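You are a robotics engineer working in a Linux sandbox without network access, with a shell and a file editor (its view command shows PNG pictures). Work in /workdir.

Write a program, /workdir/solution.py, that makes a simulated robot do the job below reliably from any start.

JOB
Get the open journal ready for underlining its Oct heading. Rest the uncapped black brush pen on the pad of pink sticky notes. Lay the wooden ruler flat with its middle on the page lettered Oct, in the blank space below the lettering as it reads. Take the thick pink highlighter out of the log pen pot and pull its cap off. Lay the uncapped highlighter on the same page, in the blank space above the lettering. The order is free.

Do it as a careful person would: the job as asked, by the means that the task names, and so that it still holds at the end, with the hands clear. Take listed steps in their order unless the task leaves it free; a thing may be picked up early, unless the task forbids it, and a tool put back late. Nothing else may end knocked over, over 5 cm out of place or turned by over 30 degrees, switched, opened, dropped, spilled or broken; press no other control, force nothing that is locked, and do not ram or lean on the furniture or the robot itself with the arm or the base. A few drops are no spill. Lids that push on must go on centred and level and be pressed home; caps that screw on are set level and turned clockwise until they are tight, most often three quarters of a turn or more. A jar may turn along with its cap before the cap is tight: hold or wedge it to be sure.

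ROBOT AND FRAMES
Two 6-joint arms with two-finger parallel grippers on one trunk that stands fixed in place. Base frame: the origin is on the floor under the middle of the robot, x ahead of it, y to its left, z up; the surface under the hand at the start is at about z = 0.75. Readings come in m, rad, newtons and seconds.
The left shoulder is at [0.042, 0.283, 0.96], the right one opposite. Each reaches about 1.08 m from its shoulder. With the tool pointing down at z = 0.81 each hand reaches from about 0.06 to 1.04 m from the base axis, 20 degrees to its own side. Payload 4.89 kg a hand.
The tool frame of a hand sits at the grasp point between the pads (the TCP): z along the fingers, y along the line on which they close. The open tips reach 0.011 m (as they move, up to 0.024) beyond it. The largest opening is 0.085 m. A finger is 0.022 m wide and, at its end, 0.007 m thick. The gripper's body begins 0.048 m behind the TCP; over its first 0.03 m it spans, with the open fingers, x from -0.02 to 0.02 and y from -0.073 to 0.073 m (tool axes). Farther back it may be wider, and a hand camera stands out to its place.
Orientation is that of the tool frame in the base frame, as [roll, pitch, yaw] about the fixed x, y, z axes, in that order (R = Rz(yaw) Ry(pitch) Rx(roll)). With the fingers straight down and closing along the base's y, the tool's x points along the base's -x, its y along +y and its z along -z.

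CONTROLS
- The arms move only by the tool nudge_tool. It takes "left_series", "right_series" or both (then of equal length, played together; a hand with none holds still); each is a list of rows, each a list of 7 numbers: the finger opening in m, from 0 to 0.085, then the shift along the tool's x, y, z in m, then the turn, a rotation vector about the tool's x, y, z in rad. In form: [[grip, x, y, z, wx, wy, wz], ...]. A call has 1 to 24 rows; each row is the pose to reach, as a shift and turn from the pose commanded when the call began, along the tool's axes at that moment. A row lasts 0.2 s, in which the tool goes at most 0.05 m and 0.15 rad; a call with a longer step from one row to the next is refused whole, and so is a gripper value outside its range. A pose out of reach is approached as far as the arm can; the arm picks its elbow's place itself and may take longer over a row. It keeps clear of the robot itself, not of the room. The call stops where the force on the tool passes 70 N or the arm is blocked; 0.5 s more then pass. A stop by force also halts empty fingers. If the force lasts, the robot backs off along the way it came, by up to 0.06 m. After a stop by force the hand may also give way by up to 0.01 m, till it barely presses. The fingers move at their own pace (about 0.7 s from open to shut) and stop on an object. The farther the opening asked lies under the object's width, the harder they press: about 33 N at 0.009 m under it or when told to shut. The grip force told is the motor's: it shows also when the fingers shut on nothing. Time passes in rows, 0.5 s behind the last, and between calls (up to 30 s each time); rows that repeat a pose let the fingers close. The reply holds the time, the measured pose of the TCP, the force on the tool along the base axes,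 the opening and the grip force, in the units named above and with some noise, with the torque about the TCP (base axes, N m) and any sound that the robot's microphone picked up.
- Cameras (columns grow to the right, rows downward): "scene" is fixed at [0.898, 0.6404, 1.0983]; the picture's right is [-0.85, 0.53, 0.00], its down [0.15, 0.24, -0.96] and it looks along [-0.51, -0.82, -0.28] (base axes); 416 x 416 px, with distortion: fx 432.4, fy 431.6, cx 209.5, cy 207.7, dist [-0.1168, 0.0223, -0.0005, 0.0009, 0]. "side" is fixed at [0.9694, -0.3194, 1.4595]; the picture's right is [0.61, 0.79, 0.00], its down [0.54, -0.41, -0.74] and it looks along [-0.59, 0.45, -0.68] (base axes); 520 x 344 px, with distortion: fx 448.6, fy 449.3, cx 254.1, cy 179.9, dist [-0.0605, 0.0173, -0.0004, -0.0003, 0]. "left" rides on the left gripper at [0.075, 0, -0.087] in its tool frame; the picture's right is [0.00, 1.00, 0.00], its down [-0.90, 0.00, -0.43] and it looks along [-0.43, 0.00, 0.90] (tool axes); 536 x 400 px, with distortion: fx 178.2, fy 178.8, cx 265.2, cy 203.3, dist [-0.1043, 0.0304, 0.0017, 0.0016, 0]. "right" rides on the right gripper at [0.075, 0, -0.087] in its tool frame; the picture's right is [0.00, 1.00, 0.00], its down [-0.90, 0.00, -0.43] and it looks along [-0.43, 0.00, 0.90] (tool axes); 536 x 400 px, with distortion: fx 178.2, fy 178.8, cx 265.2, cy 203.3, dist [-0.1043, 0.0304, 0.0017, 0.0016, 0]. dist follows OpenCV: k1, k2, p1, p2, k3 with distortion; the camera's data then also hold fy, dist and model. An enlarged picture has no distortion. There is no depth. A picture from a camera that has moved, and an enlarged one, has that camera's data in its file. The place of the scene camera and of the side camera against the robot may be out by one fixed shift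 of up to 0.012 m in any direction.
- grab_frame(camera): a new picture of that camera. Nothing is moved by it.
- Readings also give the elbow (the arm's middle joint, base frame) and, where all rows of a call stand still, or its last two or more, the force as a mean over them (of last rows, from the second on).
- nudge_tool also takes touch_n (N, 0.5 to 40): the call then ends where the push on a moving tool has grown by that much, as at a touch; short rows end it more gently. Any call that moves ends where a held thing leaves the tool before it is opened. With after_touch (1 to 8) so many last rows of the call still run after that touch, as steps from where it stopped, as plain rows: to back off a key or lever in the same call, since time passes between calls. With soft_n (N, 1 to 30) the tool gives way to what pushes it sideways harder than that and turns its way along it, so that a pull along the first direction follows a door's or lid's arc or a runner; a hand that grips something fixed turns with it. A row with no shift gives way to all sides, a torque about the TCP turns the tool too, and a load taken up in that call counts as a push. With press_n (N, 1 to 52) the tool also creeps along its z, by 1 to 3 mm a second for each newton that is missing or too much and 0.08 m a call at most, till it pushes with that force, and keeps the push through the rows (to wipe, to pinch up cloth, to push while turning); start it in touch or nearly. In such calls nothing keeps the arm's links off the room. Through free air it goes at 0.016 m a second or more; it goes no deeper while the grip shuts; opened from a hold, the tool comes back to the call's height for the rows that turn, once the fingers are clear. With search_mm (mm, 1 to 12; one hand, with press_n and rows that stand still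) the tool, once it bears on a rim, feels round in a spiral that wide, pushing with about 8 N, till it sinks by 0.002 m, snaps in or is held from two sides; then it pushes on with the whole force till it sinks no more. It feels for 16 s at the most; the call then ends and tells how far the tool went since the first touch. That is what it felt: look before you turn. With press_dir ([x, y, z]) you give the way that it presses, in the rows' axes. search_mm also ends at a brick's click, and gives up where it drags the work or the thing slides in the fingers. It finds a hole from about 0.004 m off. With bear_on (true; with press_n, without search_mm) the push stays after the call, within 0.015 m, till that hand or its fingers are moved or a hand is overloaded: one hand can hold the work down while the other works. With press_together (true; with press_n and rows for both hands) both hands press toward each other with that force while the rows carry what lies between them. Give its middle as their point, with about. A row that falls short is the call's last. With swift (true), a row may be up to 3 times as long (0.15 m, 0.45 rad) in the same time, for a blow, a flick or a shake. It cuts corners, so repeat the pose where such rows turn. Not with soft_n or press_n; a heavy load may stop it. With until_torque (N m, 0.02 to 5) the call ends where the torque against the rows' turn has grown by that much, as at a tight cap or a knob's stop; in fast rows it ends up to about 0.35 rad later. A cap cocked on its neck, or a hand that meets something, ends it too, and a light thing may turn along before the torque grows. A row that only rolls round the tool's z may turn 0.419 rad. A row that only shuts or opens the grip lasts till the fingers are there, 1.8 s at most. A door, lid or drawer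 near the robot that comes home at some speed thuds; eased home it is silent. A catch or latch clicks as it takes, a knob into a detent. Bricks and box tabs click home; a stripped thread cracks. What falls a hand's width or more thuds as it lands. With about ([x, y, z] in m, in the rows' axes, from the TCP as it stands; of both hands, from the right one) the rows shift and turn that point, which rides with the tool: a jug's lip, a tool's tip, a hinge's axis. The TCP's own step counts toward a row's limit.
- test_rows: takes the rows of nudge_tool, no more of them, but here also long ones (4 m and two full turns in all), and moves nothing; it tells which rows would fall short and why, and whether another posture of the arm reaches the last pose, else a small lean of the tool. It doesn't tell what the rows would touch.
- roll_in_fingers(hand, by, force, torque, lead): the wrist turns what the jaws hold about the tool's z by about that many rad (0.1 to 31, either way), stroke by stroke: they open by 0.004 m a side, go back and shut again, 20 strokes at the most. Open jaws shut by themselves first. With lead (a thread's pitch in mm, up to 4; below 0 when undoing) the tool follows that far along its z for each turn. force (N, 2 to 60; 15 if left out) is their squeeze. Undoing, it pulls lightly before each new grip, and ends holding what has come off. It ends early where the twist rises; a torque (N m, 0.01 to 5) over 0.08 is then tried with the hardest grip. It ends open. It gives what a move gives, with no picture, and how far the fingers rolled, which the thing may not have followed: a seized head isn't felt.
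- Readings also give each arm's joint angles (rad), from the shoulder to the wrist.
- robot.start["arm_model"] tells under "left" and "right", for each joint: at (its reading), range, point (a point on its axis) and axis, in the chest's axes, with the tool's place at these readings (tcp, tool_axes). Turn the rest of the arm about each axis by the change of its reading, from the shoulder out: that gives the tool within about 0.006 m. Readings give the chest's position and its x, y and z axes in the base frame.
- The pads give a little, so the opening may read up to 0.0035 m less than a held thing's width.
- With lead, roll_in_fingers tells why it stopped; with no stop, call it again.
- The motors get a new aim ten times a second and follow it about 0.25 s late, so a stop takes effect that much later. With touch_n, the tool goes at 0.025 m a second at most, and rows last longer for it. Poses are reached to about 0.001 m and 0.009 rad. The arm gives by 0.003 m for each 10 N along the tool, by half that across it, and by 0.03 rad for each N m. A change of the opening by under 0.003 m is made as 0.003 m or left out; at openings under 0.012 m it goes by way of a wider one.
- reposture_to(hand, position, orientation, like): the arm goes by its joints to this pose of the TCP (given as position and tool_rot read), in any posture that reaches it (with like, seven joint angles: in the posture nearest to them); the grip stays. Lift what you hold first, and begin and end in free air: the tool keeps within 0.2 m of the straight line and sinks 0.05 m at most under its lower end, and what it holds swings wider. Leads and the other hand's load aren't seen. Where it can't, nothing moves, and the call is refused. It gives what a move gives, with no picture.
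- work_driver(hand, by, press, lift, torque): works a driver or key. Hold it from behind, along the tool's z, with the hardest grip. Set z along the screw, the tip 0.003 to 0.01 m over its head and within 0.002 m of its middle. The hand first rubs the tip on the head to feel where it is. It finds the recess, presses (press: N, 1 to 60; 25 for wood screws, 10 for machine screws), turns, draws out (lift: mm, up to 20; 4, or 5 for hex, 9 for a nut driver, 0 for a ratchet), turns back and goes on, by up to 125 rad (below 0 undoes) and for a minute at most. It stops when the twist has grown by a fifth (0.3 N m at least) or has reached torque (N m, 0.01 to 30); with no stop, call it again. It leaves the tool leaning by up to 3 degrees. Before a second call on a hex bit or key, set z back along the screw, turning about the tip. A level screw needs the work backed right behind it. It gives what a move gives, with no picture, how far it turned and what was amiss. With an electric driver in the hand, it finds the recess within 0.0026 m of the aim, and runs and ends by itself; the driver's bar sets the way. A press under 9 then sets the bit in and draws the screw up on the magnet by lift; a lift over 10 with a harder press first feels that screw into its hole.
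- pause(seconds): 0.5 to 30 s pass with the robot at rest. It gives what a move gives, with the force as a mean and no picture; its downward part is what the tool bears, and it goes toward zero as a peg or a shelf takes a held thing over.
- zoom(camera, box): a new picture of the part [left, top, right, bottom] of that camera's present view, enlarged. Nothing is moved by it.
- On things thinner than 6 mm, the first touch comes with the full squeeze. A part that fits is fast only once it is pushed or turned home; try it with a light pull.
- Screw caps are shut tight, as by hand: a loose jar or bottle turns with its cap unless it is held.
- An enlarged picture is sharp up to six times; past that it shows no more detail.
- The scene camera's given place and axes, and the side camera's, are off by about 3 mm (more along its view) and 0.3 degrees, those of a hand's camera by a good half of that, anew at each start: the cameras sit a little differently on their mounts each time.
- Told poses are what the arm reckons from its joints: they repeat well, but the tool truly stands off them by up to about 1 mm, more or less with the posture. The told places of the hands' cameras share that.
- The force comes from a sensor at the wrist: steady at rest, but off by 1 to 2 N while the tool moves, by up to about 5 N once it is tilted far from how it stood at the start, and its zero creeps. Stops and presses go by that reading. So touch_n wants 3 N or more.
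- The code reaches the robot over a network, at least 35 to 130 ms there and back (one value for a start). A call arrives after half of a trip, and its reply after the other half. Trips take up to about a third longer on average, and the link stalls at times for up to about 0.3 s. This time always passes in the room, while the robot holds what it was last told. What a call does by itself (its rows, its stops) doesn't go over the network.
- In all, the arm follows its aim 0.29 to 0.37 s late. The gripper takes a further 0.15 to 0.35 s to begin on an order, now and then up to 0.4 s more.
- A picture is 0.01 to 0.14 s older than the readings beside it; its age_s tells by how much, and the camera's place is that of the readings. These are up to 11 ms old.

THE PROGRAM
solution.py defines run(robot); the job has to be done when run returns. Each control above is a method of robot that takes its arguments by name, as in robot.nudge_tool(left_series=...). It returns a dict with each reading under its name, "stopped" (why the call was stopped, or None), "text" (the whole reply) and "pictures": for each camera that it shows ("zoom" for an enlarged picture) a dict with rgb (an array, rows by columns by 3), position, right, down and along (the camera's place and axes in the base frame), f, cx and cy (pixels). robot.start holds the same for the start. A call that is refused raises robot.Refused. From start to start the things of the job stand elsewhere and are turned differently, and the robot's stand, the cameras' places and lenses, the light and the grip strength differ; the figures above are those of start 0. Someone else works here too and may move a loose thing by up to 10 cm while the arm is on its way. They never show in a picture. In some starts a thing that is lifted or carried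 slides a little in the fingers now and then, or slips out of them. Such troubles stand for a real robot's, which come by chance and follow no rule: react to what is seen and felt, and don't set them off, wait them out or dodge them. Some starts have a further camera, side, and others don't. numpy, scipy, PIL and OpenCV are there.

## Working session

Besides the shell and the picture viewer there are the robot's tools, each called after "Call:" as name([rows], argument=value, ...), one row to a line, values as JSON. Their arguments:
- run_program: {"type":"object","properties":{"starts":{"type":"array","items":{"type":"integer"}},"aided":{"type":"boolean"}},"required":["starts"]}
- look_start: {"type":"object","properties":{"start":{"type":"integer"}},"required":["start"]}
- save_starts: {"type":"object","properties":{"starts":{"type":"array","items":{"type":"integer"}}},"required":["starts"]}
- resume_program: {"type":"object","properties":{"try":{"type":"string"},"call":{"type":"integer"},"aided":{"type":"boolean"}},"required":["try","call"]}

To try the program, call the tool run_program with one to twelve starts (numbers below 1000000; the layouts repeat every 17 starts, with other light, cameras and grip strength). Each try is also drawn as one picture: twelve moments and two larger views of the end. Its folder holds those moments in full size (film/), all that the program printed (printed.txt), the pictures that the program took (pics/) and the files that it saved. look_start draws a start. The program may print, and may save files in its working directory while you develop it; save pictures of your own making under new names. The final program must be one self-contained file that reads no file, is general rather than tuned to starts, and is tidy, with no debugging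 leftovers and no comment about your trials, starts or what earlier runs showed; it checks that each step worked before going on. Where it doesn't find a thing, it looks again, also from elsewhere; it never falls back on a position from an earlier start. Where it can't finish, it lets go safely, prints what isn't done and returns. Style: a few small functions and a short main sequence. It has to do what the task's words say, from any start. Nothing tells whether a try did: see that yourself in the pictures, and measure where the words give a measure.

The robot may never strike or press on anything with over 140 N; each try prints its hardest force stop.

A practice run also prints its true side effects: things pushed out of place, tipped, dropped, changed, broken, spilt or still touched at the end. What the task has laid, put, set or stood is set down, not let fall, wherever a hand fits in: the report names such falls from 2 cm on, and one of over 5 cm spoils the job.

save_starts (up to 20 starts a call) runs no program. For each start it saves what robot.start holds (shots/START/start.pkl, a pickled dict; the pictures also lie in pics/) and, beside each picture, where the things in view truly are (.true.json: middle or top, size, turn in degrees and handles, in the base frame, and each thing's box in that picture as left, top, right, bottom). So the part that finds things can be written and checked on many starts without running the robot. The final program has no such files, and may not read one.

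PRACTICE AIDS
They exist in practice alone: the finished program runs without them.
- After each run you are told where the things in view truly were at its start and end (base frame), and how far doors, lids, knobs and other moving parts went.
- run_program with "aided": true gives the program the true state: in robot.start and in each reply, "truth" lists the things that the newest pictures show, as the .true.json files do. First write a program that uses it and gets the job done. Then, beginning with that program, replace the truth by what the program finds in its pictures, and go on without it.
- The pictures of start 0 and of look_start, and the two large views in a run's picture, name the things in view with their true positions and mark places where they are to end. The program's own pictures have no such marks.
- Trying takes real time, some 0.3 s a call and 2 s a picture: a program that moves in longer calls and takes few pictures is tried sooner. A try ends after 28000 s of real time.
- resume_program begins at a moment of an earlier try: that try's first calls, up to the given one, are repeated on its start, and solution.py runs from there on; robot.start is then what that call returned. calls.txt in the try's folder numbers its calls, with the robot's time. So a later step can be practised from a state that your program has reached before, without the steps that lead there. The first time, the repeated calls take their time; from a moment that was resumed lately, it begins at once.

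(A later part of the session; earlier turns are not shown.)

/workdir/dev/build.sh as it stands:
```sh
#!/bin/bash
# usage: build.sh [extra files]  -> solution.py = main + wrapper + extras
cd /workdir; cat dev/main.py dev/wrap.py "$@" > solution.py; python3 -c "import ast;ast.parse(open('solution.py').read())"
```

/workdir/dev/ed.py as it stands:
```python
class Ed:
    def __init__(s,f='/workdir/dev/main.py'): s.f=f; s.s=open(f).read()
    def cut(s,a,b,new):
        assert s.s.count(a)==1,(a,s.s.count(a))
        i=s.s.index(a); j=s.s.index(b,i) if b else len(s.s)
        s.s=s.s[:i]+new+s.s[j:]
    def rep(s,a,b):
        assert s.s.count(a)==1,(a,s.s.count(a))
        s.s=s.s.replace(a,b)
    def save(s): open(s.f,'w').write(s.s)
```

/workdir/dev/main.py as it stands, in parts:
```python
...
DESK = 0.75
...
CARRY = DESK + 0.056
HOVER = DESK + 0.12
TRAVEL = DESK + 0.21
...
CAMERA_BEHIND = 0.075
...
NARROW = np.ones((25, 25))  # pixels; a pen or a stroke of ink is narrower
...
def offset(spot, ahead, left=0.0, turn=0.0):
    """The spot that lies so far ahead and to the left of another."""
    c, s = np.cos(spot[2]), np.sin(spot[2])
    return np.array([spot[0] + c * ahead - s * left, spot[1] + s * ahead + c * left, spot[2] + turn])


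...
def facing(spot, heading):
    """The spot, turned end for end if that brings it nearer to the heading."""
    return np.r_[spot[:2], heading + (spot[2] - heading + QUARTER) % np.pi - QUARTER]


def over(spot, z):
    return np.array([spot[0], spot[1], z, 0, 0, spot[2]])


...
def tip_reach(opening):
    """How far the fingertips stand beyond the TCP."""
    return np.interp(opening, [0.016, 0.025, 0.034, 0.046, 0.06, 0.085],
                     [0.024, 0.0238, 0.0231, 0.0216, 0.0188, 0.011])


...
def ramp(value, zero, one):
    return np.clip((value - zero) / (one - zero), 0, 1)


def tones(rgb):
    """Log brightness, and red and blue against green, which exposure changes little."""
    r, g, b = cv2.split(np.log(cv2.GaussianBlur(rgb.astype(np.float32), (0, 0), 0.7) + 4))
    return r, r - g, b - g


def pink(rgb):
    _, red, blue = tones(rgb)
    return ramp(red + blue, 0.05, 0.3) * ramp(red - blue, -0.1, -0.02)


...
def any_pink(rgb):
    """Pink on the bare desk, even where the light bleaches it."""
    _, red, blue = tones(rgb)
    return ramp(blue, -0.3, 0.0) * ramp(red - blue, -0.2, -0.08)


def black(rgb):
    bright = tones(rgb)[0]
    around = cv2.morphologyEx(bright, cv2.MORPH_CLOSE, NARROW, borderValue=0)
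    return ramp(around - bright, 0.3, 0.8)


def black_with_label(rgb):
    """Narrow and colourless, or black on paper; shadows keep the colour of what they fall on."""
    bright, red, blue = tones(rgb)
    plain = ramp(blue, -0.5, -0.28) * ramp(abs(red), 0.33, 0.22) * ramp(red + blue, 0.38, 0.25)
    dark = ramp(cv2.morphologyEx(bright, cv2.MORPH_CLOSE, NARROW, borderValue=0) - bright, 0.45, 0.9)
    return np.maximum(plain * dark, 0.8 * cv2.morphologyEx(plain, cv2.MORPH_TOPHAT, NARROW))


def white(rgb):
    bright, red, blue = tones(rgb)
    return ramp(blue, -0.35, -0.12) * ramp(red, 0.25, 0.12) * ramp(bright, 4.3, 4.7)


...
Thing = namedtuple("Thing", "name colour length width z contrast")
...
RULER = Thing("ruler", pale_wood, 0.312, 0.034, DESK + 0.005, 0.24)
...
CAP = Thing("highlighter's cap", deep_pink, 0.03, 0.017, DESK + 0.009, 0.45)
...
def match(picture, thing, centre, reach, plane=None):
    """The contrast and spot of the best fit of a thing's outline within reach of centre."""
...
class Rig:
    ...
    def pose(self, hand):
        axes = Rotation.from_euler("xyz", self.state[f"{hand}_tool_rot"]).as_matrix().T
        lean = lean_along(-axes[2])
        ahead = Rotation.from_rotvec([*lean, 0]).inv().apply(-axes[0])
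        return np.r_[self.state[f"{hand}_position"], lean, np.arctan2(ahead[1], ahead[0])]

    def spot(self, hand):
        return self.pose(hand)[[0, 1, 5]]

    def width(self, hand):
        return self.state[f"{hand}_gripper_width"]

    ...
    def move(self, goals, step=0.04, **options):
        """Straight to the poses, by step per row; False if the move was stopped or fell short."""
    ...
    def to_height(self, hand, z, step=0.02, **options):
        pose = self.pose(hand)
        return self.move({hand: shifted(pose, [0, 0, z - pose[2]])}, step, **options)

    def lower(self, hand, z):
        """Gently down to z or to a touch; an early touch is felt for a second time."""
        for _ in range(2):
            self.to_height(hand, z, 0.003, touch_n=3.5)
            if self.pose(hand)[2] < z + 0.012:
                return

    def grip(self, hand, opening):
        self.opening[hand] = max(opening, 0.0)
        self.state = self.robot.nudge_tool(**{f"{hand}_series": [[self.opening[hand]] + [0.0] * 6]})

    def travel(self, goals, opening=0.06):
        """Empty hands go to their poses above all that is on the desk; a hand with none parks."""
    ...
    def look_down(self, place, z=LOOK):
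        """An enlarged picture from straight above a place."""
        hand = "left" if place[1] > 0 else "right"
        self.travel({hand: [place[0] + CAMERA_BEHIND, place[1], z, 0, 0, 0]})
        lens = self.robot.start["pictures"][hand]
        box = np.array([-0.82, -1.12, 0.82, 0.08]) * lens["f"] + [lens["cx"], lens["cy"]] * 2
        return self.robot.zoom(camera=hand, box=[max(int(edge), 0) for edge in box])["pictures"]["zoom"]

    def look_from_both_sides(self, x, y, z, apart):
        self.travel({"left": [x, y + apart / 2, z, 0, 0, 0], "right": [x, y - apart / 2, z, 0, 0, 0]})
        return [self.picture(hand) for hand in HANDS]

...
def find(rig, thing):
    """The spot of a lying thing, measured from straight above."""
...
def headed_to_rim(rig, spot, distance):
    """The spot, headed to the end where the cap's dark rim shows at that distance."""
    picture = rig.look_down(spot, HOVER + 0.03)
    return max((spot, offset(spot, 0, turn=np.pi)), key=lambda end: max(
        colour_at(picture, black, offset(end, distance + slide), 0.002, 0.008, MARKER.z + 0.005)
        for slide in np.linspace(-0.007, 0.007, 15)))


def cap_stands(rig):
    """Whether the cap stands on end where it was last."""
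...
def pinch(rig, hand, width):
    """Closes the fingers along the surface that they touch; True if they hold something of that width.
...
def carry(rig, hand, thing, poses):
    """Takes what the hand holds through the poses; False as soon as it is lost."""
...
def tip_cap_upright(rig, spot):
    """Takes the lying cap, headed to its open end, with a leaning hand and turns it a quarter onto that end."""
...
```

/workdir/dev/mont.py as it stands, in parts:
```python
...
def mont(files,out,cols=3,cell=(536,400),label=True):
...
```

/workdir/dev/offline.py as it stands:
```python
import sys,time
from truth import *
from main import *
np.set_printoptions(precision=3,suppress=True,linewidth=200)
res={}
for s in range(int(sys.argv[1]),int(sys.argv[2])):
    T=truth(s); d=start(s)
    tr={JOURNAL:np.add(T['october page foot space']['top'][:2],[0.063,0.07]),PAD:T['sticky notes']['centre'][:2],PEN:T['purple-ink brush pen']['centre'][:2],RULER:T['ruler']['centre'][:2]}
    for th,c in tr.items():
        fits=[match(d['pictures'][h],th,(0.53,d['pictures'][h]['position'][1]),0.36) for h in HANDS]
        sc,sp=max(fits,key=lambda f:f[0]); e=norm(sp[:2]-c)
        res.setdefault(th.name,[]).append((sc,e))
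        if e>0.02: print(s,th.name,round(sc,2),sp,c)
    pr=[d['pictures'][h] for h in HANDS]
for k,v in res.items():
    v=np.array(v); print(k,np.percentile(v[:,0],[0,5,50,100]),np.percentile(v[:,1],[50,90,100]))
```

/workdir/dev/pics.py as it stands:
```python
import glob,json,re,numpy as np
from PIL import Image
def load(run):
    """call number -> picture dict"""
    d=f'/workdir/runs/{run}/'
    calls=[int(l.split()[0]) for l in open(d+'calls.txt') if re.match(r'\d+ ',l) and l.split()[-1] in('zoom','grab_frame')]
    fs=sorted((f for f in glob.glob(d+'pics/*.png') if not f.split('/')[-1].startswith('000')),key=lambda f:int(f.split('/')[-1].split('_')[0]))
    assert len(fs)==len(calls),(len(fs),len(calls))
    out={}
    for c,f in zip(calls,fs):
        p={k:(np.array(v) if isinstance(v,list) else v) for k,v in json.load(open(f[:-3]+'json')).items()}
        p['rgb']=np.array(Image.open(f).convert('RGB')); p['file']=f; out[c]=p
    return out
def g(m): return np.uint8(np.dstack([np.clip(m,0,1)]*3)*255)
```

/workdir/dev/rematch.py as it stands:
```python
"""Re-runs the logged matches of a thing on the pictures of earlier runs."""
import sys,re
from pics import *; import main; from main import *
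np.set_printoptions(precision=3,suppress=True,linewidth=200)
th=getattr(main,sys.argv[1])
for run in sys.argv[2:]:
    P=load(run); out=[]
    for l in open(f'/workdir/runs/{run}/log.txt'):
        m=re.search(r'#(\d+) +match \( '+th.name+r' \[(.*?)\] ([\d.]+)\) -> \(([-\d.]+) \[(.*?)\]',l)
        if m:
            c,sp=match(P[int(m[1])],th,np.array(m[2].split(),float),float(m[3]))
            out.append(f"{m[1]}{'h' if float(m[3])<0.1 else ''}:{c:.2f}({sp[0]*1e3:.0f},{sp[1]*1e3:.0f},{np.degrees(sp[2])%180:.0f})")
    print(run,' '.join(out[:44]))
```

View /workdir/dev/v.png

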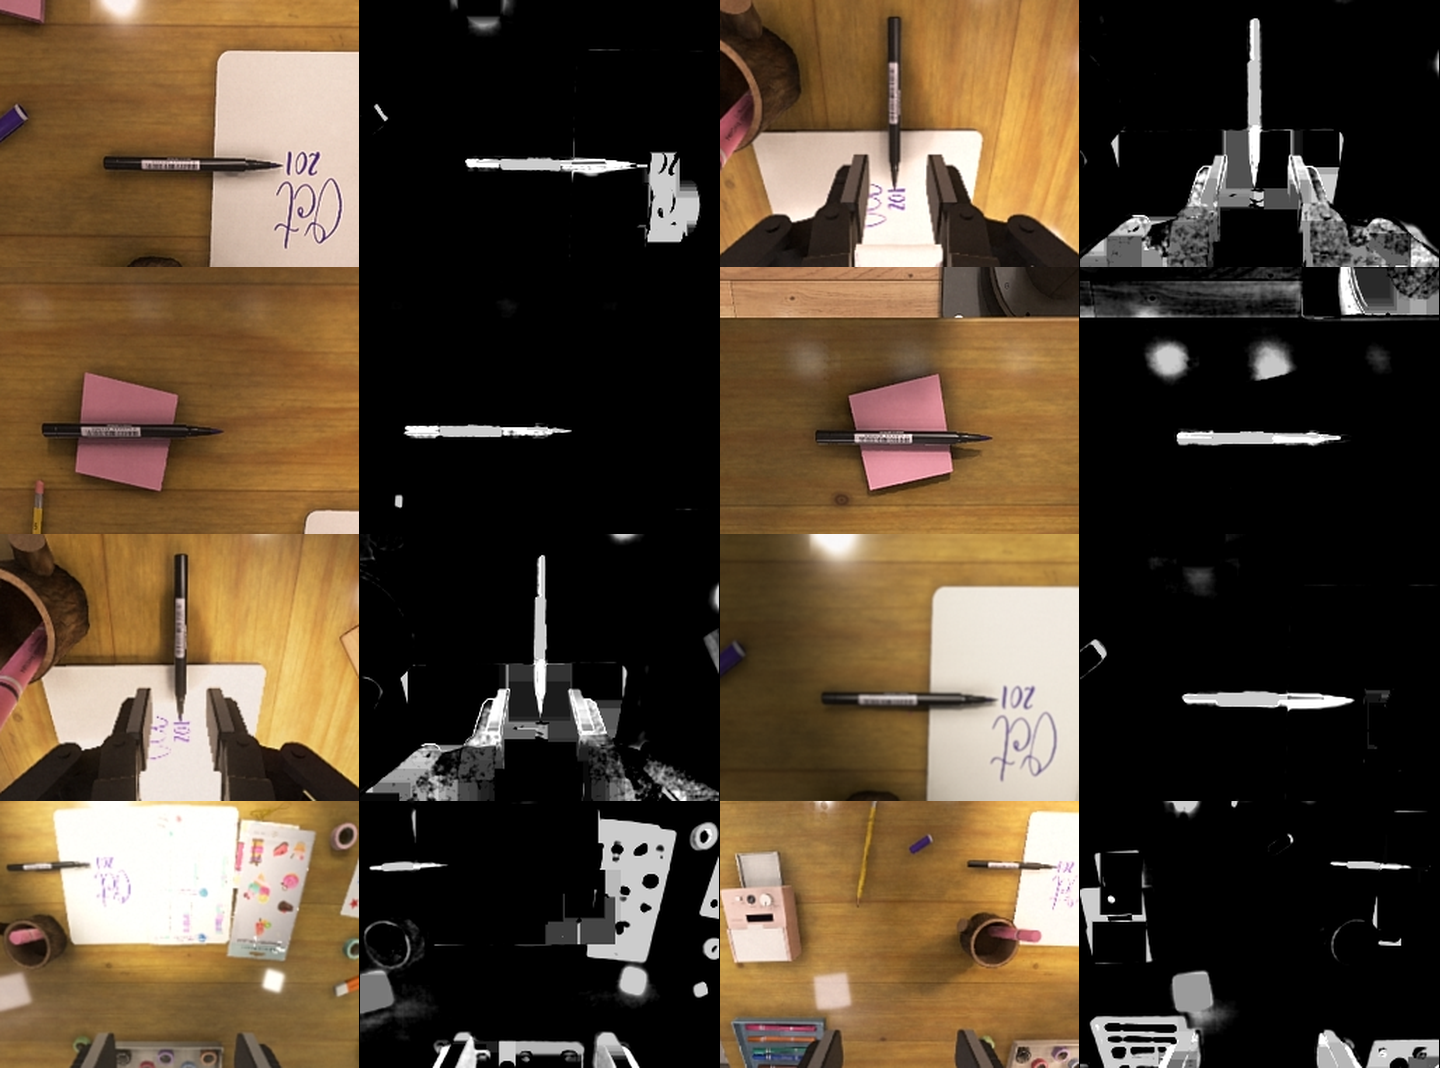

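```bash
cd /workdir/dev; python3 - <<'E'
from ed import Ed
e=Ed()
e.cut('def any_pink(','def black(','''def pink_on_desk(rgb):
    """Pink, even where the light bleaches it; against paper, it stands out little."""
    _, red, blue = tones(rgb)
    return np.maximum(pink(rgb), 0.6 * ramp(blue, -0.3, -0.1) * ramp(red - blue, -0.2, -0.08))


''')
e.cut('    dark = ramp(cv2.morph','def white(','''    body = plain * ramp(cv2.morphologyEx(bright, cv2.MORPH_CLOSE, NARROW, borderValue=0) - bright, 0.45, 0.9)
    label = np.minimum(cv2.morphologyEx(plain, cv2.MORPH_TOPHAT, NARROW), cv2.dilate(body, NARROW, iterations=3))
    return np.maximum(body, 0.8 * label)


''')
e.cut('CAP = Thing(','\n\n# -----','''CAP = Thing("highlighter's cap", pink_on_desk, 0.032, 0.017, DESK + 0.009, 0.6)
CAP_TOP = Thing("top of the cap", pink_on_desk, 0.016, 0.016, DESK + 0.032, 0.45)
''')
e.rep('DESK + 0.011, 0.36)','DESK + 0.011, 0.38)')
e.rep('[place[0] + CAMERA_BEHIND, place[1], z, 0, 0, 0]','[min(place[0] + CAMERA_BEHIND, FARTHEST_LOOK), place[1], z, 0, 0, 0]')
e.rep('MOST_ROWS = 20\n','FARTHEST_LOOK = 0.8\nMOST_ROWS = 20\n')
e.rep('rig.look_from_both_sides(rough[0] - 0.005,','rig.look_from_both_sides(min(rough[0], FARTHEST_LOOK),')
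e.cut('def cap_stands(','# ------------------------------------------','''def cap_stands(rig):
    """Whether the cap stands on end where it was last."""
    place = rig.last[CAP]
    for _ in range(2):
        picture = rig.look_down(place, TRAVEL)
        standing, place = match(picture, CAP_TOP, place, 0.04)
    return standing > max(CAP_TOP.contrast, match(picture, CAP, place, 0.02)[0])


''')
e.cut('def pinch(','def carry(','''def pinch(rig, hand, thing):
    """Closes the fingers along the surface that they touch; True if they hold the thing.

    The tips grow longer as they close, so the hand rises before it squeezes: clear of the
    surface, except for the ruler, whose thin edges are only caught by tips that bear on it.
    """
    growth = tip_reach(thing.width) - tip_reach(rig.opening[hand])
    rig.grip(hand, thing.width + 0.004)
    rig.to_height(hand, rig.pose(hand)[2] + growth + (-0.0018 if thing is RULER else 0.001))
    rig.grip(hand, thing.width - 0.011)
    return abs(rig.width(hand) - thing.width) < 0.005


def pick(rig, hand, thing, spot, along):
    """Grips a lying thing from above, so far along from its middle; False if it has moved or was missed."""
    opening = thing.width + 0.018
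    rig.travel({hand: over(offset(spot, along), HOVER + 0.03)}, opening)
    if not rig.to_height(hand, CARRY, 0.005, touch_n=5):
        return False
    contrast, seen = match(rig.picture(hand), thing, spot, 0.03)
    _, aside, turn = relative(facing(seen, spot[2]), spot)
    if contrast < 0.3 * thing.contrast or abs(aside) > 0.01 or abs(turn) > 0.15:
        return False
    rig.move({hand: over(offset(spot, along, 0.6 * aside), CARRY)})
    rig.lower(hand, DESK + tip_reach(opening) - 0.008)
    if pinch(rig, hand, thing):
        return True
    rig.grip(hand, opening)
    return False


''')
e.cut('def within(','def facing(','''def relative(spot, origin):
    """How far spot lies ahead and to the left of origin, and how far it is turned from it."""
    return offset([0, 0, -origin[2]], *(spot[:2] - origin[:2]), spot[2])


def within(spot, goal, along, across):
    return all(abs(relative(spot, goal)[:2]) < [along, across])


''')
e.rep('''        tip_cap_upright(rig, headed_to_rim(rig, find(rig, CAP), 0.015))''','''        spot = find(rig, CAP)
        if not cap_stands(rig):
            tip_cap_upright(rig, headed_to_rim(rig, spot, 0.014))''')
e.save()
E
./build.sh; python3 rematch.py PEN 014_start11 | cut -c1-900; python3 rematch.py CAP_TOP 014_start1 014_start2 014_start3 014_start11;  python3 rematch.py CAP 014_start1 014_start2 014_start3 014_start11 011_start0
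sed -i 's/for th,c in tr.items():/for th,c in [(PEN,tr[PEN])]:/; s/(0.53,d\[.pictures.\]\[h\]\[.position.\]\[1\]),0.36/(0.56,d["pictures"][h]["position"][1]),(0.29,0.33)/' offline.py; python3 offline.py 0 38 > o1.txt & python3 offline.py 38 77 > o2.txt; wait; cat o1.txt o2.txt
```

```text
014_start11 010:0.52(631,-9,90) 015h:0.57(628,-10,90) 033:0.67(330,-314,90) 035:0.67(330,-314,89) 037:0.04(622,78,7) 039:0.03(618,76,10) 041:0.04(623,78,8) 043:0.04(621,74,12) 045:0.66(329,-314,89) 047:0.65(330,-314,89) 055:0.67(330,-315,90) 057:0.66(330,-315,90) 059:0.18(673,-411,91) 061:0.08(756,-614,180) 063:0.02(638,-119,173) 071:0.67(330,-315,90) 073:0.68(330,-314,89) 164:0.68(330,-314,90) 166:0.65(330,-314,89) 168:0.66(330,-315,89) 170:0.65(329,-314,89) 172:0.09(707,-382,84) 174:0.14(693,-434,77) 176:0.35(649,415,176) 184:0.66(330,-315,90) 186:0.65(330,-314,89) 188:0.13(648,-395,158) 190:0.14(728,-379,3) 192:0.37(649,415,176) 200:0.65(329,-315,89) 202:0.68(330,-314,90) 204:0.11(676,-436,53) 206:0.14(727,-378,4) 214:0.64(330,-315,89) 216:0.63(330,-315,89) 218:0.67(330,-314,90) 220:0.66(330,-315,89) 222:0.13(645,-402,29) 224:0.53(754,-612,1) 240:0.65(329,-315,90) 242:0.67(330,-315,90
014_start1 208h:0.52(406,33,84) 210h:0.00(366,-8,79) 234h:0.94(482,-26,160) 236h:0.98(481,-26,108) 249h:0.97(482,-26,96) 251h:0.95(482,-26,160) 264h:0.94(482,-26,150) 266h:0.98(482,-26,102) 279h:0.95(482,-26,138) 281h:0.97(482,-26,17)
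014_start2 098h:0.69(381,91,109) 100h:0.72(380,88,108) 114h:0.73(381,91,111) 116h:0.72(380,88,107)
014_start3 103h:0.97(400,128,10) 105h:0.96(400,128,100) 119h:0.97(400,128,18) 121h:0.96(400,128,95)
014_start11 158h:0.57(407,126,88) 160h:0.57(407,126,177) 234h:0.57(407,126,89) 236h:0.57(407,126,178) 312h:0.57(407,126,88) 314h:0.56(407,126,21) 403h:0.57(407,126,88) 405h:0.57(407,126,84)
014_start1 210h:0.00(346,-28,81) 212:0.91(491,-33,107) 214:0.95(486,-30,106) 236h:0.53(481,-26,138) 251h:0.54(481,-25,119) 266h:0.53(481,-26,134) 281h:0.53(482,-26,152)
014_start2 100h:0.82(381,81,110) 116h:0.81(381,81,108)
014_start3 105h:0.46(405,128,0) 121h:0.49(400,128,155)
014_start11 160h:0.26(413,124,166) 236h:0.26(405,120,74) 314h:0.26(405,120,75) 405h:0.26(403,131,134)
011_start0 207h:0.44(386,154,50) 209h:0.45(386,155,51) 209h:0.45(386,155,51) 211:0.34(315,79,88) 213:0.34(510,-37,178) 222h:0.24(594,-105,132) 235h:0.24(377,61,90) 237h:0.15(381,65,124) 237h:0.24(377,62,92) 239:0.56(386,156,83) 259h:0.14(373,50,178) 261h:0.13(373,52,171) 261h:0.12(380,49,142) 279h:0.14(373,50,178) 281h:0.12(380,52,43) 281h:0.13(373,52,179)
15 brush pen 0.36 [0.633 0.115 1.517] [0.628, 0.092]
18 brush pen 0.25 [ 0.742  0.596 -0.091] [0.678, -0.008]
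brush pen [0.246 0.317 0.497 0.632] [0.006 0.01  0.608]
50 brush pen 0.35 [ 0.628 -0.079 -1.563] [0.628, -0.058]
69 brush pen 0.19 [0.642 0.508 1.517] [0.678, -0.008]
brush pen [0.194 0.38  0.524 0.676] [0.005 0.012 0.518]
```

```bash
cd /workdir/dev; python3 - <<'E'
from ed import Ed
e=Ed()
e.rep("return standing > max(CAP_TOP.contrast, match(picture, CAP, place, 0.02)[0])","return standing > max(CAP_TOP.contrast, 1.25 * match(picture, CAP, place, 0.02)[0])")
e.rep("(0.29, 0.33))","(0.29, 0.25))")
e.save()
E
./build.sh
cat > t2.py <<'E'
from pics import *; from main import *; from mont import mont
B=load('014_start11')
ims=[]
for p in (B[224],B[192]): ims+=[p['rgb'],g(black_with_label(p['rgb']))]
ims+=[B[160]['rgb'],B[156]['rgb']]
mont(ims,'v.png',3,(430,320))
E
python3 t2.py
```

```text
(no output)
```

View /workdir/dev/v.png

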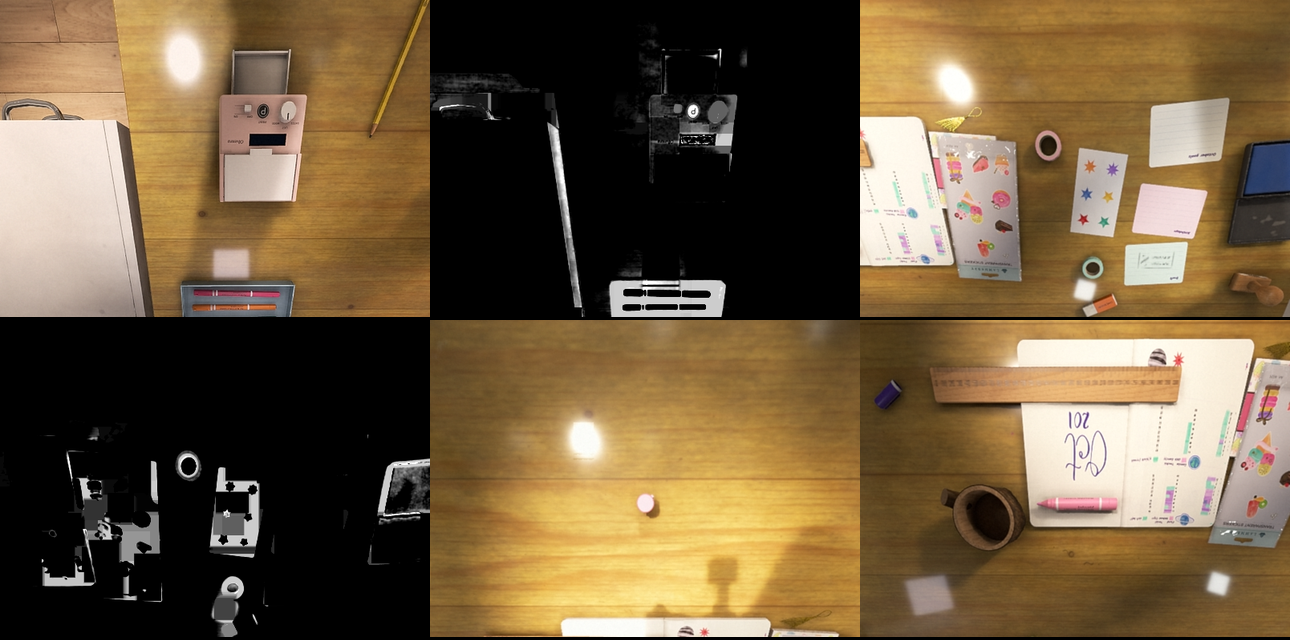

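Call:
run_program(starts=[1,2,4,5,9,10], aided=true)

```text
start 1: the program ran to its end; ended at 253 s after 139 calls; force stops 0; side effects: none; picture: runs/016_start1/film.png
truly, at the start (base frame, m): purple-ink brush pen middle [0.678, -0.008, 0.761], turned -1.0 degrees; sticky notes middle [0.538, -0.153, 0.755], turned -12.0 degrees; ruler middle [0.412, 0.266, 0.751], turned -164.0 degrees; october page foot space top [0.642, 0.08, 0.757], turned -90.0 degrees; pink highlighter middle [0.78, -0.023, 0.818], turned 77.0 degrees; october page heading space top [0.778, 0.08, 0.757], turned -90.0 degrees; macaron sticker middle [0.662, 0.329, 0.759], turned -91.0 degrees; sticker pack end flap middle [0.635, 0.366, 0.759], turned to -0.0 degrees (shut 0.0, open 178.0); coral sunburst sticker middle [0.619, 0.205, 0.766], turned -90.0 degrees; pencil middle [0.66, -0.25, 0.754], turned -12.0 degrees; sticker sheet fold middle [0.641, 0.365, 0.758], turned to 0.9 degrees (shut 0.0, open 70.0); gold tassel middle [0.603, 0.345, 0.751], turned -70.0 degrees; sticker book cover middle [0.67, 0.345, 0.757], turned to -0.0 degrees (shut 0.0, open 175.0); cheesecake sticker middle [0.657, 0.368, 0.759], turned -94.0 degrees; sticker sheet fold middle [0.672, 0.363, 0.758], turned to 1.7 degrees (shut 0.0, open 70.0); sticker book middle [0.67, 0.345, 0.753], turned -94.0 degrees
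truly, at the end (base frame, m): purple-ink brush pen middle [0.536, -0.149, 0.765], turned 0.0 degrees; sticky notes middle [0.538, -0.153, 0.755], turned -12.0 degrees; ruler middle [0.645, 0.055, 0.759], turned -90.0 degrees; october page foot space top [0.642, 0.08, 0.757], turned -90.0 degrees; pink highlighter middle [0.78, 0.081, 0.765], turned 180.0 degrees; october page heading space top [0.778, 0.08, 0.757], turned -90.0 degrees; washi tape roll middle [0.635, 0.468, 0.757], turned -20.0 degrees; gold tassel middle [0.603, 0.345, 0.751], turned -70.0 degrees; sticker pack end flap middle [0.635, 0.366, 0.759], turned to -0.0 degrees (shut 0.0, open 178.0); sticker sheet fold middle [0.641, 0.365, 0.758], turned to 0.9 degrees (shut 0.0, open 70.0); cupcake sticker middle [0.658, 0.398, 0.759], turned -94.0 degrees; thermal printer design dial middle [0.729, -0.402, 0.807], turned to -0.0 degrees (shut -45.0, open 45.0); macaron sticker middle [0.662, 0.329, 0.759], turned -91.0 degrees; sticker book cover middle [0.67, 0.345, 0.757], turned to -0.0 degrees (shut 0.0, open 175.0); sticker book middle [0.67, 0.345, 0.753], turned -94.0 degrees; donut sticker middle [0.706, 0.391, 0.758], turned -94.0 degrees
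truly, parts that move: sticker pack end flap turns from 0 (shut) to 178 (open) degrees: -0 at the start, -0 to -0 on the way, -0 at the end; sticker sheet fold turns from 0 (shut) to 70 (open) degrees: 0.9 at the start, 0.9 to 0.9 on the way, 0.9 at the end; sticker book cover turns from 0 (shut) to 175 (open) degrees: -0 at the start, -0 to -0 on the way, -0 at the end; sticker sheet fold turns from 0 (shut) to 70 (open) degrees: 1.7 at the start, 1.7 to 1.7 on the way, 1.7 at the end; tracker page fold turns from 0 (shut) to 60 (open) degrees: -0.6 at the start, -0.6 to -0.6 on the way, -0.6 at the end; tracker page fold turns from 0 (shut) to 60 (open) degrees: 0 at the start, 0 to 0 on the way, 0 at the end; tracker page fold turns from 0 (shut) to 60 (open) degrees: 0.8 at the start, 0.8 to 0.8 on the way, 0.8 at the end; tracker page turns from 0 (shut) to 124 (open) degrees: -0.3 at the start, -24 to -0.3 on the way, -22.8 at the end
Done.

start 2: the program ran to its end; ended at 213 s after 123 calls; force stops 0; side effects: none; picture: runs/016_start2/film.png
truly, at the start (base frame, m): purple-ink brush pen middle [0.628, -0.008, 0.761], turned -1.0 degrees; sticky notes middle [0.441, -0.129, 0.755], turned -113.0 degrees; ruler middle [0.342, 0.201, 0.751], turned -85.0 degrees; october page foot space top [0.592, 0.08, 0.757], turned -90.0 degrees; pink highlighter middle [0.73, -0.023, 0.818], turned 77.0 degrees; october page heading space top [0.728, 0.08, 0.757], turned -90.0 degrees; pink highlighter cap middle [0.725, -0.015, 0.866], turned 77.0 degrees; pencil middle [0.61, -0.25, 0.754], turned -12.0 degrees; purple pen cap middle [0.601, -0.162, 0.755], turned 32.0 degrees; thermal printer design dial middle [0.679, -0.402, 0.807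], turned to -0.0 degrees (shut -45.0, open 45.0); print key middle [0.677, -0.43, 0.802], slid to -0.0 (shut 0.0, open 0.002); log pen pot middle [0.748, -0.052, 0.782], turned -90.0 degrees; thermal printer lid middle [0.749, -0.43, 0.805], turned to -0.0 degrees (shut 0.0, open 105.0); thermal printer middle [0.692, -0.43, 0.778], turned -90.0 degrees; striped planet sticker middle [0.571, 0.179, 0.766], turned -90.0 degrees; gold tassel middle [0.553, 0.345, 0.751], turned -70.0 degrees
truly, at the end (base frame, m): purple-ink brush pen middle [0.441, -0.126, 0.765], turned 0.0 degrees; sticky notes middle [0.441, -0.129, 0.755], turned -113.0 degrees; ruler middle [0.593, 0.055, 0.759], turned -90.0 degrees; october page foot space top [0.592, 0.08, 0.757], turned -90.0 degrees; pink highlighter middle [0.73, 0.083, 0.765], turned -180.0 degrees; october page heading space top [0.728, 0.08, 0.757], turned -90.0 degrees; washi tape roll middle [0.585, 0.468, 0.757], turned -20.0 degrees; sticker pack end flap middle [0.585, 0.366, 0.759], turned to -0.0 degrees (shut 0.0, open 178.0); gold tassel middle [0.553, 0.345, 0.751], turned -70.0 degrees; sticker sheet fold middle [0.591, 0.365, 0.758], turned to 0.9 degrees (shut 0.0, open 70.0); cupcake sticker middle [0.608, 0.398, 0.759], turned -94.0 degrees; thermal printer design dial middle [0.679, -0.402, 0.807], turned to -0.0 degrees (shut -45.0, open 45.0); cheesecake sticker middle [0.607, 0.368, 0.759], turned -94.0 degrees; sticker sheet fold middle [0.622, 0.363, 0.758], turned to 1.7 degrees (shut 0.0, open 70.0); macaron sticker middle [0.612, 0.329, 0.759], turned -91.0 degrees; sticker book cover middle [0.62, 0.345, 0.757], turned to -0.0 degrees (shut 0.0, open 175.0)
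truly, parts that move: thermal printer design dial turns from -45 (shut) to 45 (open) degrees: -0 at the start, -0 to -0 on the way, -0 at the end; print key slides from 0 (shut) to 2 (open) mm: -0 at the start, -0 to -0 on the way, -0 at the end; thermal printer lid turns from 0 (shut) to 105 (open) degrees: -0 at the start, -0 to -0 on the way, -0 at the end; tracker page fold turns from 0 (shut) to 60 (open) degrees: -0.6 at the start, -0.6 to -0.6 on the way, -0.6 at the end; tracker page fold turns from 0 (shut) to 60 (open) degrees: 0 at the start, 0 to 0 on the way, 0 at the end; tracker page fold turns from 0 (shut) to 60 (open) degrees: 0.8 at the start, 0.8 to 0.8 on the way, 0.8 at the end; tracker page turns from 0 (shut) to 124 (open) degrees: -0.3 at the start, -25.7 to -0.3 on the way, -20.7 at the end; journal cover turns from 179 (shut) to 0 (open) degrees: -0 at the start, -0 to -0 on the way, -0 at the end
Done.

start 4: the program ran to its end; ended at 957 s after 572 calls; force stops 0; side effects: none; picture: runs/016_start4/film.png
truly, at the start (base frame, m): purple-ink brush pen middle [0.578, -0.008, 0.761], turned -1.0 degrees; sticky notes middle [0.401, -0.338, 0.755], turned 132.0 degrees; ruler middle [0.407, 0.141, 0.751], turned 86.0 degrees; october page foot space top [0.542, 0.08, 0.757], turned -90.0 degrees; pink highlighter middle [0.68, -0.022, 0.818], turned 77.0 degrees; october page heading space top [0.678, 0.08, 0.757], turned -90.0 degrees; pink highlighter cap middle [0.675, -0.015, 0.866], turned 77.0 degrees; tracker page fold middle [0.606, 0.191, 0.766], turned to -0.6 degrees (shut 0.0, open 60.0); tracker page fold middle [0.606, 0.167, 0.764], turned to 0.0 degrees (shut 0.0, open 60.0); striped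 planet sticker middle [0.521, 0.179, 0.766], turned -90.0 degrees; tracker page middle [0.606, 0.155, 0.761], turned to -0.3 degrees (shut 0.0, open 124.0); tracker page fold middle [0.606, 0.231, 0.763], turned to 0.8 degrees (shut 0.0, open 60.0); earth sticker middle [0.625, 0.246, 0.762], turned -90.0 degrees; journal cover middle [0.605, 0.223, 0.753], turned to -0.0 degrees (shut 179.0, open 0.0); tracker page fold middle [0.606, 0.272, 0.759], turned to 0.9 degrees (shut 0.0, open 60.0); october page middle [0.605, 0.079, 0.757], turned to -0.0 degrees (shut 0.0, open 178.0)
truly, at the end (base frame, m): purple-ink brush pen middle [0.4, -0.334, 0.765], turned -1.0 degrees; sticky notes middle [0.401, -0.338, 0.755], turned 132.0 degrees; ruler middle [0.543, 0.05, 0.759], turned 91.0 degrees; october page foot space top [0.543, 0.082, 0.757], turned -90.0 degrees; pink highlighter middle [0.68, -0.022, 0.818], turned 77.0 degrees; october page heading space top [0.679, 0.082, 0.757], turned -90.0 degrees; washi tape roll middle [0.535, 0.468, 0.757], turned -20.0 degrees; thermal printer power switch middle [0.625, -0.449, 0.805], slid to 0.0 (shut 0.0, open 0.01); print key middle [0.627, -0.43, 0.802], slid to -0.0 (shut 0.0, open 0.002); thermal printer design dial middle [0.629, -0.402, 0.807], turned to -0.0 degrees (shut -45.0, open 45.0); sticker pack end flap middle [0.535, 0.367, 0.759], turned to -0.0 degrees (shut 0.0, open 178.0); cupcake sticker middle [0.557, 0.399, 0.759], turned -93.0 degrees; sticker sheet fold middle [0.54, 0.366, 0.758], turned to 0.9 degrees (shut 0.0, open 70.0); cherry sticker middle [0.536, 0.357, 0.758], turned -93.0 degrees; gold tassel middle [0.503, 0.345, 0.751], turned -70.0 degrees; cheesecake sticker middle [0.556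, 0.369, 0.759], turned -93.0 degrees
truly, parts that move: tracker page fold turns from 0 (shut) to 60 (open) degrees: -0.6 at the start, -0.6 to -0.6 on the way, -0.6 at the end; tracker page fold turns from 0 (shut) to 60 (open) degrees: 0 at the start, 0 to 0 on the way, 0 at the end; tracker page turns from 0 (shut) to 124 (open) degrees: -0.3 at the start, -24.6 to -0.3 on the way, -18.4 at the end; tracker page fold turns from 0 (shut) to 60 (open) degrees: 0.8 at the start, 0.8 to 0.8 on the way, 0.8 at the end; journal cover turns from 179 (shut) to 0 (open) degrees: -0 at the start, -0 to -0 on the way, -0 at the end; tracker page fold turns from 0 (shut) to 60 (open) degrees: 0.9 at the start, 0.9 to 0.9 on the way, 0.9 at the end; october page turns from 0 (shut) to 178 (open) degrees: -0 at the start, -0 to -0 on the way, -0 at the end; desk lamp head turns from 0 (shut) to 60 (open) degrees: 0 at the start, 0 to 0 on the way, 0 at the end
Not done: lay_highlighter: an arm could not get to its place

start 5: the program ran to its end; ended at 221 s after 123 calls; force stops 0; side effects: none; picture: runs/016_start5/film.png
truly, at the start (base frame, m): purple-ink brush pen middle [0.678, 0.042, 0.761], turned -1.0 degrees; sticky notes middle [0.343, -0.089, 0.755], turned 112.0 degrees; ruler middle [0.47, 0.119, 0.751], turned 55.0 degrees; october page foot space top [0.642, 0.13, 0.757], turned -90.0 degrees; pink highlighter middle [0.78, 0.027, 0.818], turned 77.0 degrees; october page heading space top [0.778, 0.13, 0.757], turned -90.0 degrees; striped planet sticker middle [0.621, 0.229, 0.766], turned -90.0 degrees; gold tassel middle [0.603, 0.395, 0.751], turned -70.0 degrees; tracker page fold middle [0.706, 0.241, 0.766],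 turned to -0.6 degrees (shut 0.0, open 60.0); tracker page fold middle [0.706, 0.281, 0.763], turned to 0.8 degrees (shut 0.0, open 60.0); macaron sticker middle [0.662, 0.379, 0.759], turned -91.0 degrees; tracker page fold middle [0.706, 0.217, 0.764], turned to 0.0 degrees (shut 0.0, open 60.0); sticker pack end flap middle [0.635, 0.416, 0.759], turned to -0.0 degrees (shut 0.0, open 178.0); tracker page fold middle [0.706, 0.322, 0.759], turned to 0.9 degrees (shut 0.0, open 60.0); journal cover middle [0.705, 0.273, 0.753], turned to -0.0 degrees (shut 179.0, open 0.0); sticker sheet fold middle [0.641, 0.415, 0.758], turned to 0.9 degrees (shut 0.0, open 70.0)
truly, at the end (base frame, m): purple-ink brush pen middle [0.344, -0.092, 0.765], turned -118.0 degrees; sticky notes middle [0.343, -0.089, 0.755], turned 112.0 degrees; ruler middle [0.642, 0.105, 0.759], turned 90.0 degrees; october page foot space top [0.642, 0.13, 0.757], turned -90.0 degrees; pink highlighter middle [0.781, 0.12, 0.765], turned 0.0 degrees; october page heading space top [0.778, 0.13, 0.757], turned -90.0 degrees; gold tassel middle [0.603, 0.395, 0.751], turned -70.0 degrees; sticker pack end flap middle [0.635, 0.416, 0.759], turned to -0.0 degrees (shut 0.0, open 178.0); sticker sheet fold middle [0.641, 0.415, 0.758], turned to 0.9 degrees (shut 0.0, open 70.0); washi tape roll middle [0.635, 0.518, 0.757], turned -20.0 degrees; cupcake sticker middle [0.658, 0.448, 0.759], turned -94.0 degrees; macaron sticker middle [0.662, 0.379, 0.759], turned -91.0 degrees; sticker book cover middle [0.67, 0.395, 0.757], turned to -0.0 degrees (shut 0.0, open 175.0); sticker book middle [0.67, 0.395, 0.753], turned -94.0 degrees; print key middle [0.727, -0.38, 0.802], slid to -0.0 (shut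 0.0, open 0.002); pink highlighter cap middle [0.461, 0.171, 0.766], turned 91.0 degrees
truly, parts that move: tracker page fold turns from 0 (shut) to 60 (open) degrees: -0.6 at the start, -0.6 to -0.6 on the way, -0.6 at the end; tracker page fold turns from 0 (shut) to 60 (open) degrees: 0.8 at the start, 0.8 to 0.8 on the way, 0.8 at the end; tracker page fold turns from 0 (shut) to 60 (open) degrees: 0 at the start, 0 to 0 on the way, 0 at the end; sticker pack end flap turns from 0 (shut) to 178 (open) degrees: -0 at the start, -0 to -0 on the way, -0 at the end; tracker page fold turns from 0 (shut) to 60 (open) degrees: 0.9 at the start, 0.9 to 0.9 on the way, 0.9 at the end; journal cover turns from 179 (shut) to 0 (open) degrees: -0 at the start, -0 to -0 on the way, -0 at the end; sticker sheet fold turns from 0 (shut) to 70 (open) degrees: 0.9 at the start, 0.9 to 1.7 on the way, 0.9 at the end; tracker page turns from 0 (shut) to 124 (open) degrees: -0.3 at the start, -25 to -0.3 on the way, -23.6 at the end
Done.

start 9: the program ran to its end; ended at 222 s after 123 calls; force stops 1, the hardest at 78 N; side effects: none; picture: runs/016_start9/film.png
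truly, at the start (base frame, m): purple-ink brush pen middle [0.628, -0.008, 0.761], turned -1.0 degrees; sticky notes middle [0.321, -0.242, 0.755], turned -126.0 degrees; ruler middle [0.364, 0.31, 0.751], turned 50.0 degrees; october page foot space top [0.592, 0.08, 0.757], turned -90.0 degrees; pink highlighter middle [0.73, -0.023, 0.818], turned 77.0 degrees; october page heading space top [0.728, 0.08, 0.757], turned -90.0 degrees; striped planet sticker middle [0.571, 0.179, 0.766], turned -90.0 degrees; tracker page fold middle [0.656, 0.191, 0.766], turned to -0.6 degrees (shut 0.0, open 60.0); tracker page fold middle [0.656, 0.167, 0.764], turned to 0.0 degrees (shut 0.0, open 60.0); tracker page fold middle [0.656, 0.231, 0.763], turned to 0.8 degrees (shut 0.0, open 60.0); tracker page middle [0.656, 0.155, 0.761], turned to -0.3 degrees (shut 0.0, open 124.0); journal cover middle [0.655, 0.223, 0.753], turned to -0.0 degrees (shut 179.0, open 0.0); pink highlighter cap middle [0.725, -0.015, 0.866], turned 77.0 degrees; tracker page fold middle [0.656, 0.272, 0.759], turned to 0.9 degrees (shut 0.0, open 60.0); macaron sticker middle [0.612, 0.329, 0.759], turned -91.0 degrees; october page middle [0.655, 0.079, 0.757], turned to -0.0 degrees (shut 0.0, open 178.0)
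truly, at the end (base frame, m): purple-ink brush pen middle [0.321, -0.24, 0.765], turned -1.0 degrees; sticky notes middle [0.321, -0.242, 0.755], turned -126.0 degrees; ruler middle [0.591, 0.056, 0.759], turned 90.0 degrees; october page foot space top [0.592, 0.08, 0.757], turned -90.0 degrees; pink highlighter middle [0.728, 0.08, 0.765], turned -180.0 degrees; october page heading space top [0.728, 0.08, 0.757], turned -90.0 degrees; washi tape roll middle [0.585, 0.468, 0.757], turned -20.0 degrees; sticker pack end flap middle [0.585, 0.366, 0.759], turned to -0.0 degrees (shut 0.0, open 178.0); gold tassel middle [0.553, 0.345, 0.751], turned -70.0 degrees; sticker sheet fold middle [0.591, 0.365, 0.758], turned to 0.9 degrees (shut 0.0, open 70.0); cupcake sticker middle [0.608, 0.398, 0.759], turned -94.0 degrees; thermal printer design dial middle [0.679, -0.402, 0.807], turned to -0.0 degrees (shut -45.0, open 45.0); cheesecake sticker middle [0.607, 0.368, 0.759], turned -94.0 degrees; orange star sticker middle [0.611, 0.527, 0.75], turned -97.0 degrees; macaron sticker middle [0.612, 0.329, 0.759], turned -91.0 degrees; sticker book cover middle [0.62, 0.345, 0.757], turned to -0.0 degrees (shut 0.0, open 175.0)
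truly, parts that move: tracker page fold turns from 0 (shut) to 60 (open) degrees: -0.6 at the start, -0.6 to -0.6 on the way, -0.6 at the end; tracker page fold turns from 0 (shut) to 60 (open) degrees: 0 at the start, 0 to 0 on the way, 0 at the end; tracker page fold turns from 0 (shut) to 60 (open) degrees: 0.8 at the start, 0.8 to 0.8 on the way, 0.8 at the end; tracker page turns from 0 (shut) to 124 (open) degrees: -0.3 at the start, -23.8 to -0.3 on the way, -22.6 at the end; journal cover turns from 179 (shut) to 0 (open) degrees: -0 at the start, -0 to -0 on the way, -0 at the end; tracker page fold turns from 0 (shut) to 60 (open) degrees: 0.9 at the start, 0.9 to 0.9 on the way, 0.9 at the end; october page turns from 0 (shut) to 178 (open) degrees: -0 at the start, -0 to -0 on the way, -0 at the end; thermal printer design dial turns from -45 (shut) to 45 (open) degrees: -0 at the start, -0 to -0 on the way, -0 at the end
Done.

start 10: the program ran to its end; ended at 306 s after 183 calls; force stops 0; side effects: none; picture: runs/016_start10/film.png
truly, at the start (base frame, m): purple-ink brush pen middle [0.678, -0.058, 0.761], turned -1.0 degrees; sticky notes middle [0.501, -0.14, 0.755], turned -104.0 degrees; ruler middle [0.41, 0.175, 0.751], turned 150.0 degrees; october page foot space top [0.642, 0.03, 0.757], turned -90.0 degrees; pink highlighter middle [0.78, -0.073, 0.818], turned 77.0 degrees; october page heading space top [0.778, 0.03, 0.757], turned -90.0 degrees; striped planet sticker middle [0.621, 0.129, 0.766], turned -90.0 degrees; purple pen cap middle [0.651, -0.212, 0.755], turned 32.0 degrees; pink highlighter cap middle [0.775, -0.065, 0.866], turned 77.0 degrees; tracker page fold middle [0.706, 0.141, 0.766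], turned to -0.6 degrees (shut 0.0, open 60.0); pencil middle [0.66, -0.3, 0.754], turned -12.0 degrees; tracker page fold middle [0.706, 0.117, 0.764], turned to 0.0 degrees (shut 0.0, open 60.0); tracker page fold middle [0.706, 0.181, 0.763], turned to 0.8 degrees (shut 0.0, open 60.0); gold tassel middle [0.603, 0.295, 0.751], turned -70.0 degrees; tracker page middle [0.706, 0.105, 0.761], turned to -0.3 degrees (shut 0.0, open 124.0); macaron sticker middle [0.662, 0.279, 0.759], turned -91.0 degrees
truly, at the end (base frame, m): purple-ink brush pen middle [0.501, -0.137, 0.765], turned -1.0 degrees; sticky notes middle [0.501, -0.14, 0.755], turned -104.0 degrees; ruler middle [0.641, 0.003, 0.76], turned 90.0 degrees; october page foot space top [0.642, 0.03, 0.757], turned -90.0 degrees; pink highlighter middle [0.778, 0.029, 0.765], turned -180.0 degrees; october page heading space top [0.778, 0.03, 0.757], turned -90.0 degrees; washi tape roll middle [0.635, 0.418, 0.757], turned -20.0 degrees; sticker pack end flap middle [0.635, 0.316, 0.759], turned to -0.0 degrees (shut 0.0, open 178.0); gold tassel middle [0.603, 0.295, 0.751], turned -70.0 degrees; thermal printer design dial middle [0.729, -0.452, 0.807], turned to -0.0 degrees (shut -45.0, open 45.0); sticker sheet fold middle [0.641, 0.315, 0.758], turned to 0.9 degrees (shut 0.0, open 70.0); cupcake sticker middle [0.658, 0.348, 0.759], turned -94.0 degrees; goals card middle [0.62, 0.615, 0.75], turned -85.0 degrees; cheesecake sticker middle [0.657, 0.318, 0.759], turned -94.0 degrees; pencil middle [0.66, -0.3, 0.754], turned -12.0 degrees; sticker sheet fold middle [0.672, 0.313, 0.758], turned to 1.7 degrees (shut 0.0, open 70.0)
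truly, parts that move: tracker page fold turns from 0 (shut) to 60 (open) degrees: -0.6 at the start, -0.6 to -0.6 on the way, -0.6 at the end; tracker page fold turns from 0 (shut) to 60 (open) degrees: 0 at the start, 0 to 0 on the way, 0 at the end; tracker page fold turns from 0 (shut) to 60 (open) degrees: 0.8 at the start, 0.8 to 0.8 on the way, 0.8 at the end; tracker page turns from 0 (shut) to 124 (open) degrees: -0.3 at the start, -17.3 to -0.3 on the way, -17.3 at the end; sticker pack end flap turns from 0 (shut) to 178 (open) degrees: -0 at the start, -0 to -0 on the way, -0 at the end; sticker sheet fold turns from 0 (shut) to 70 (open) degrees: 0.9 at the start, 0.9 to 0.9 on the way, 0.9 at the end; sticker book cover turns from 0 (shut) to 175 (open) degrees: -0 at the start, -0 to -0 on the way, -0 at the end; tracker page fold turns from 0 (shut) to 60 (open) degrees: 0.9 at the start, 0.9 to 0.9 on the way, 0.9 at the end
Done.
```

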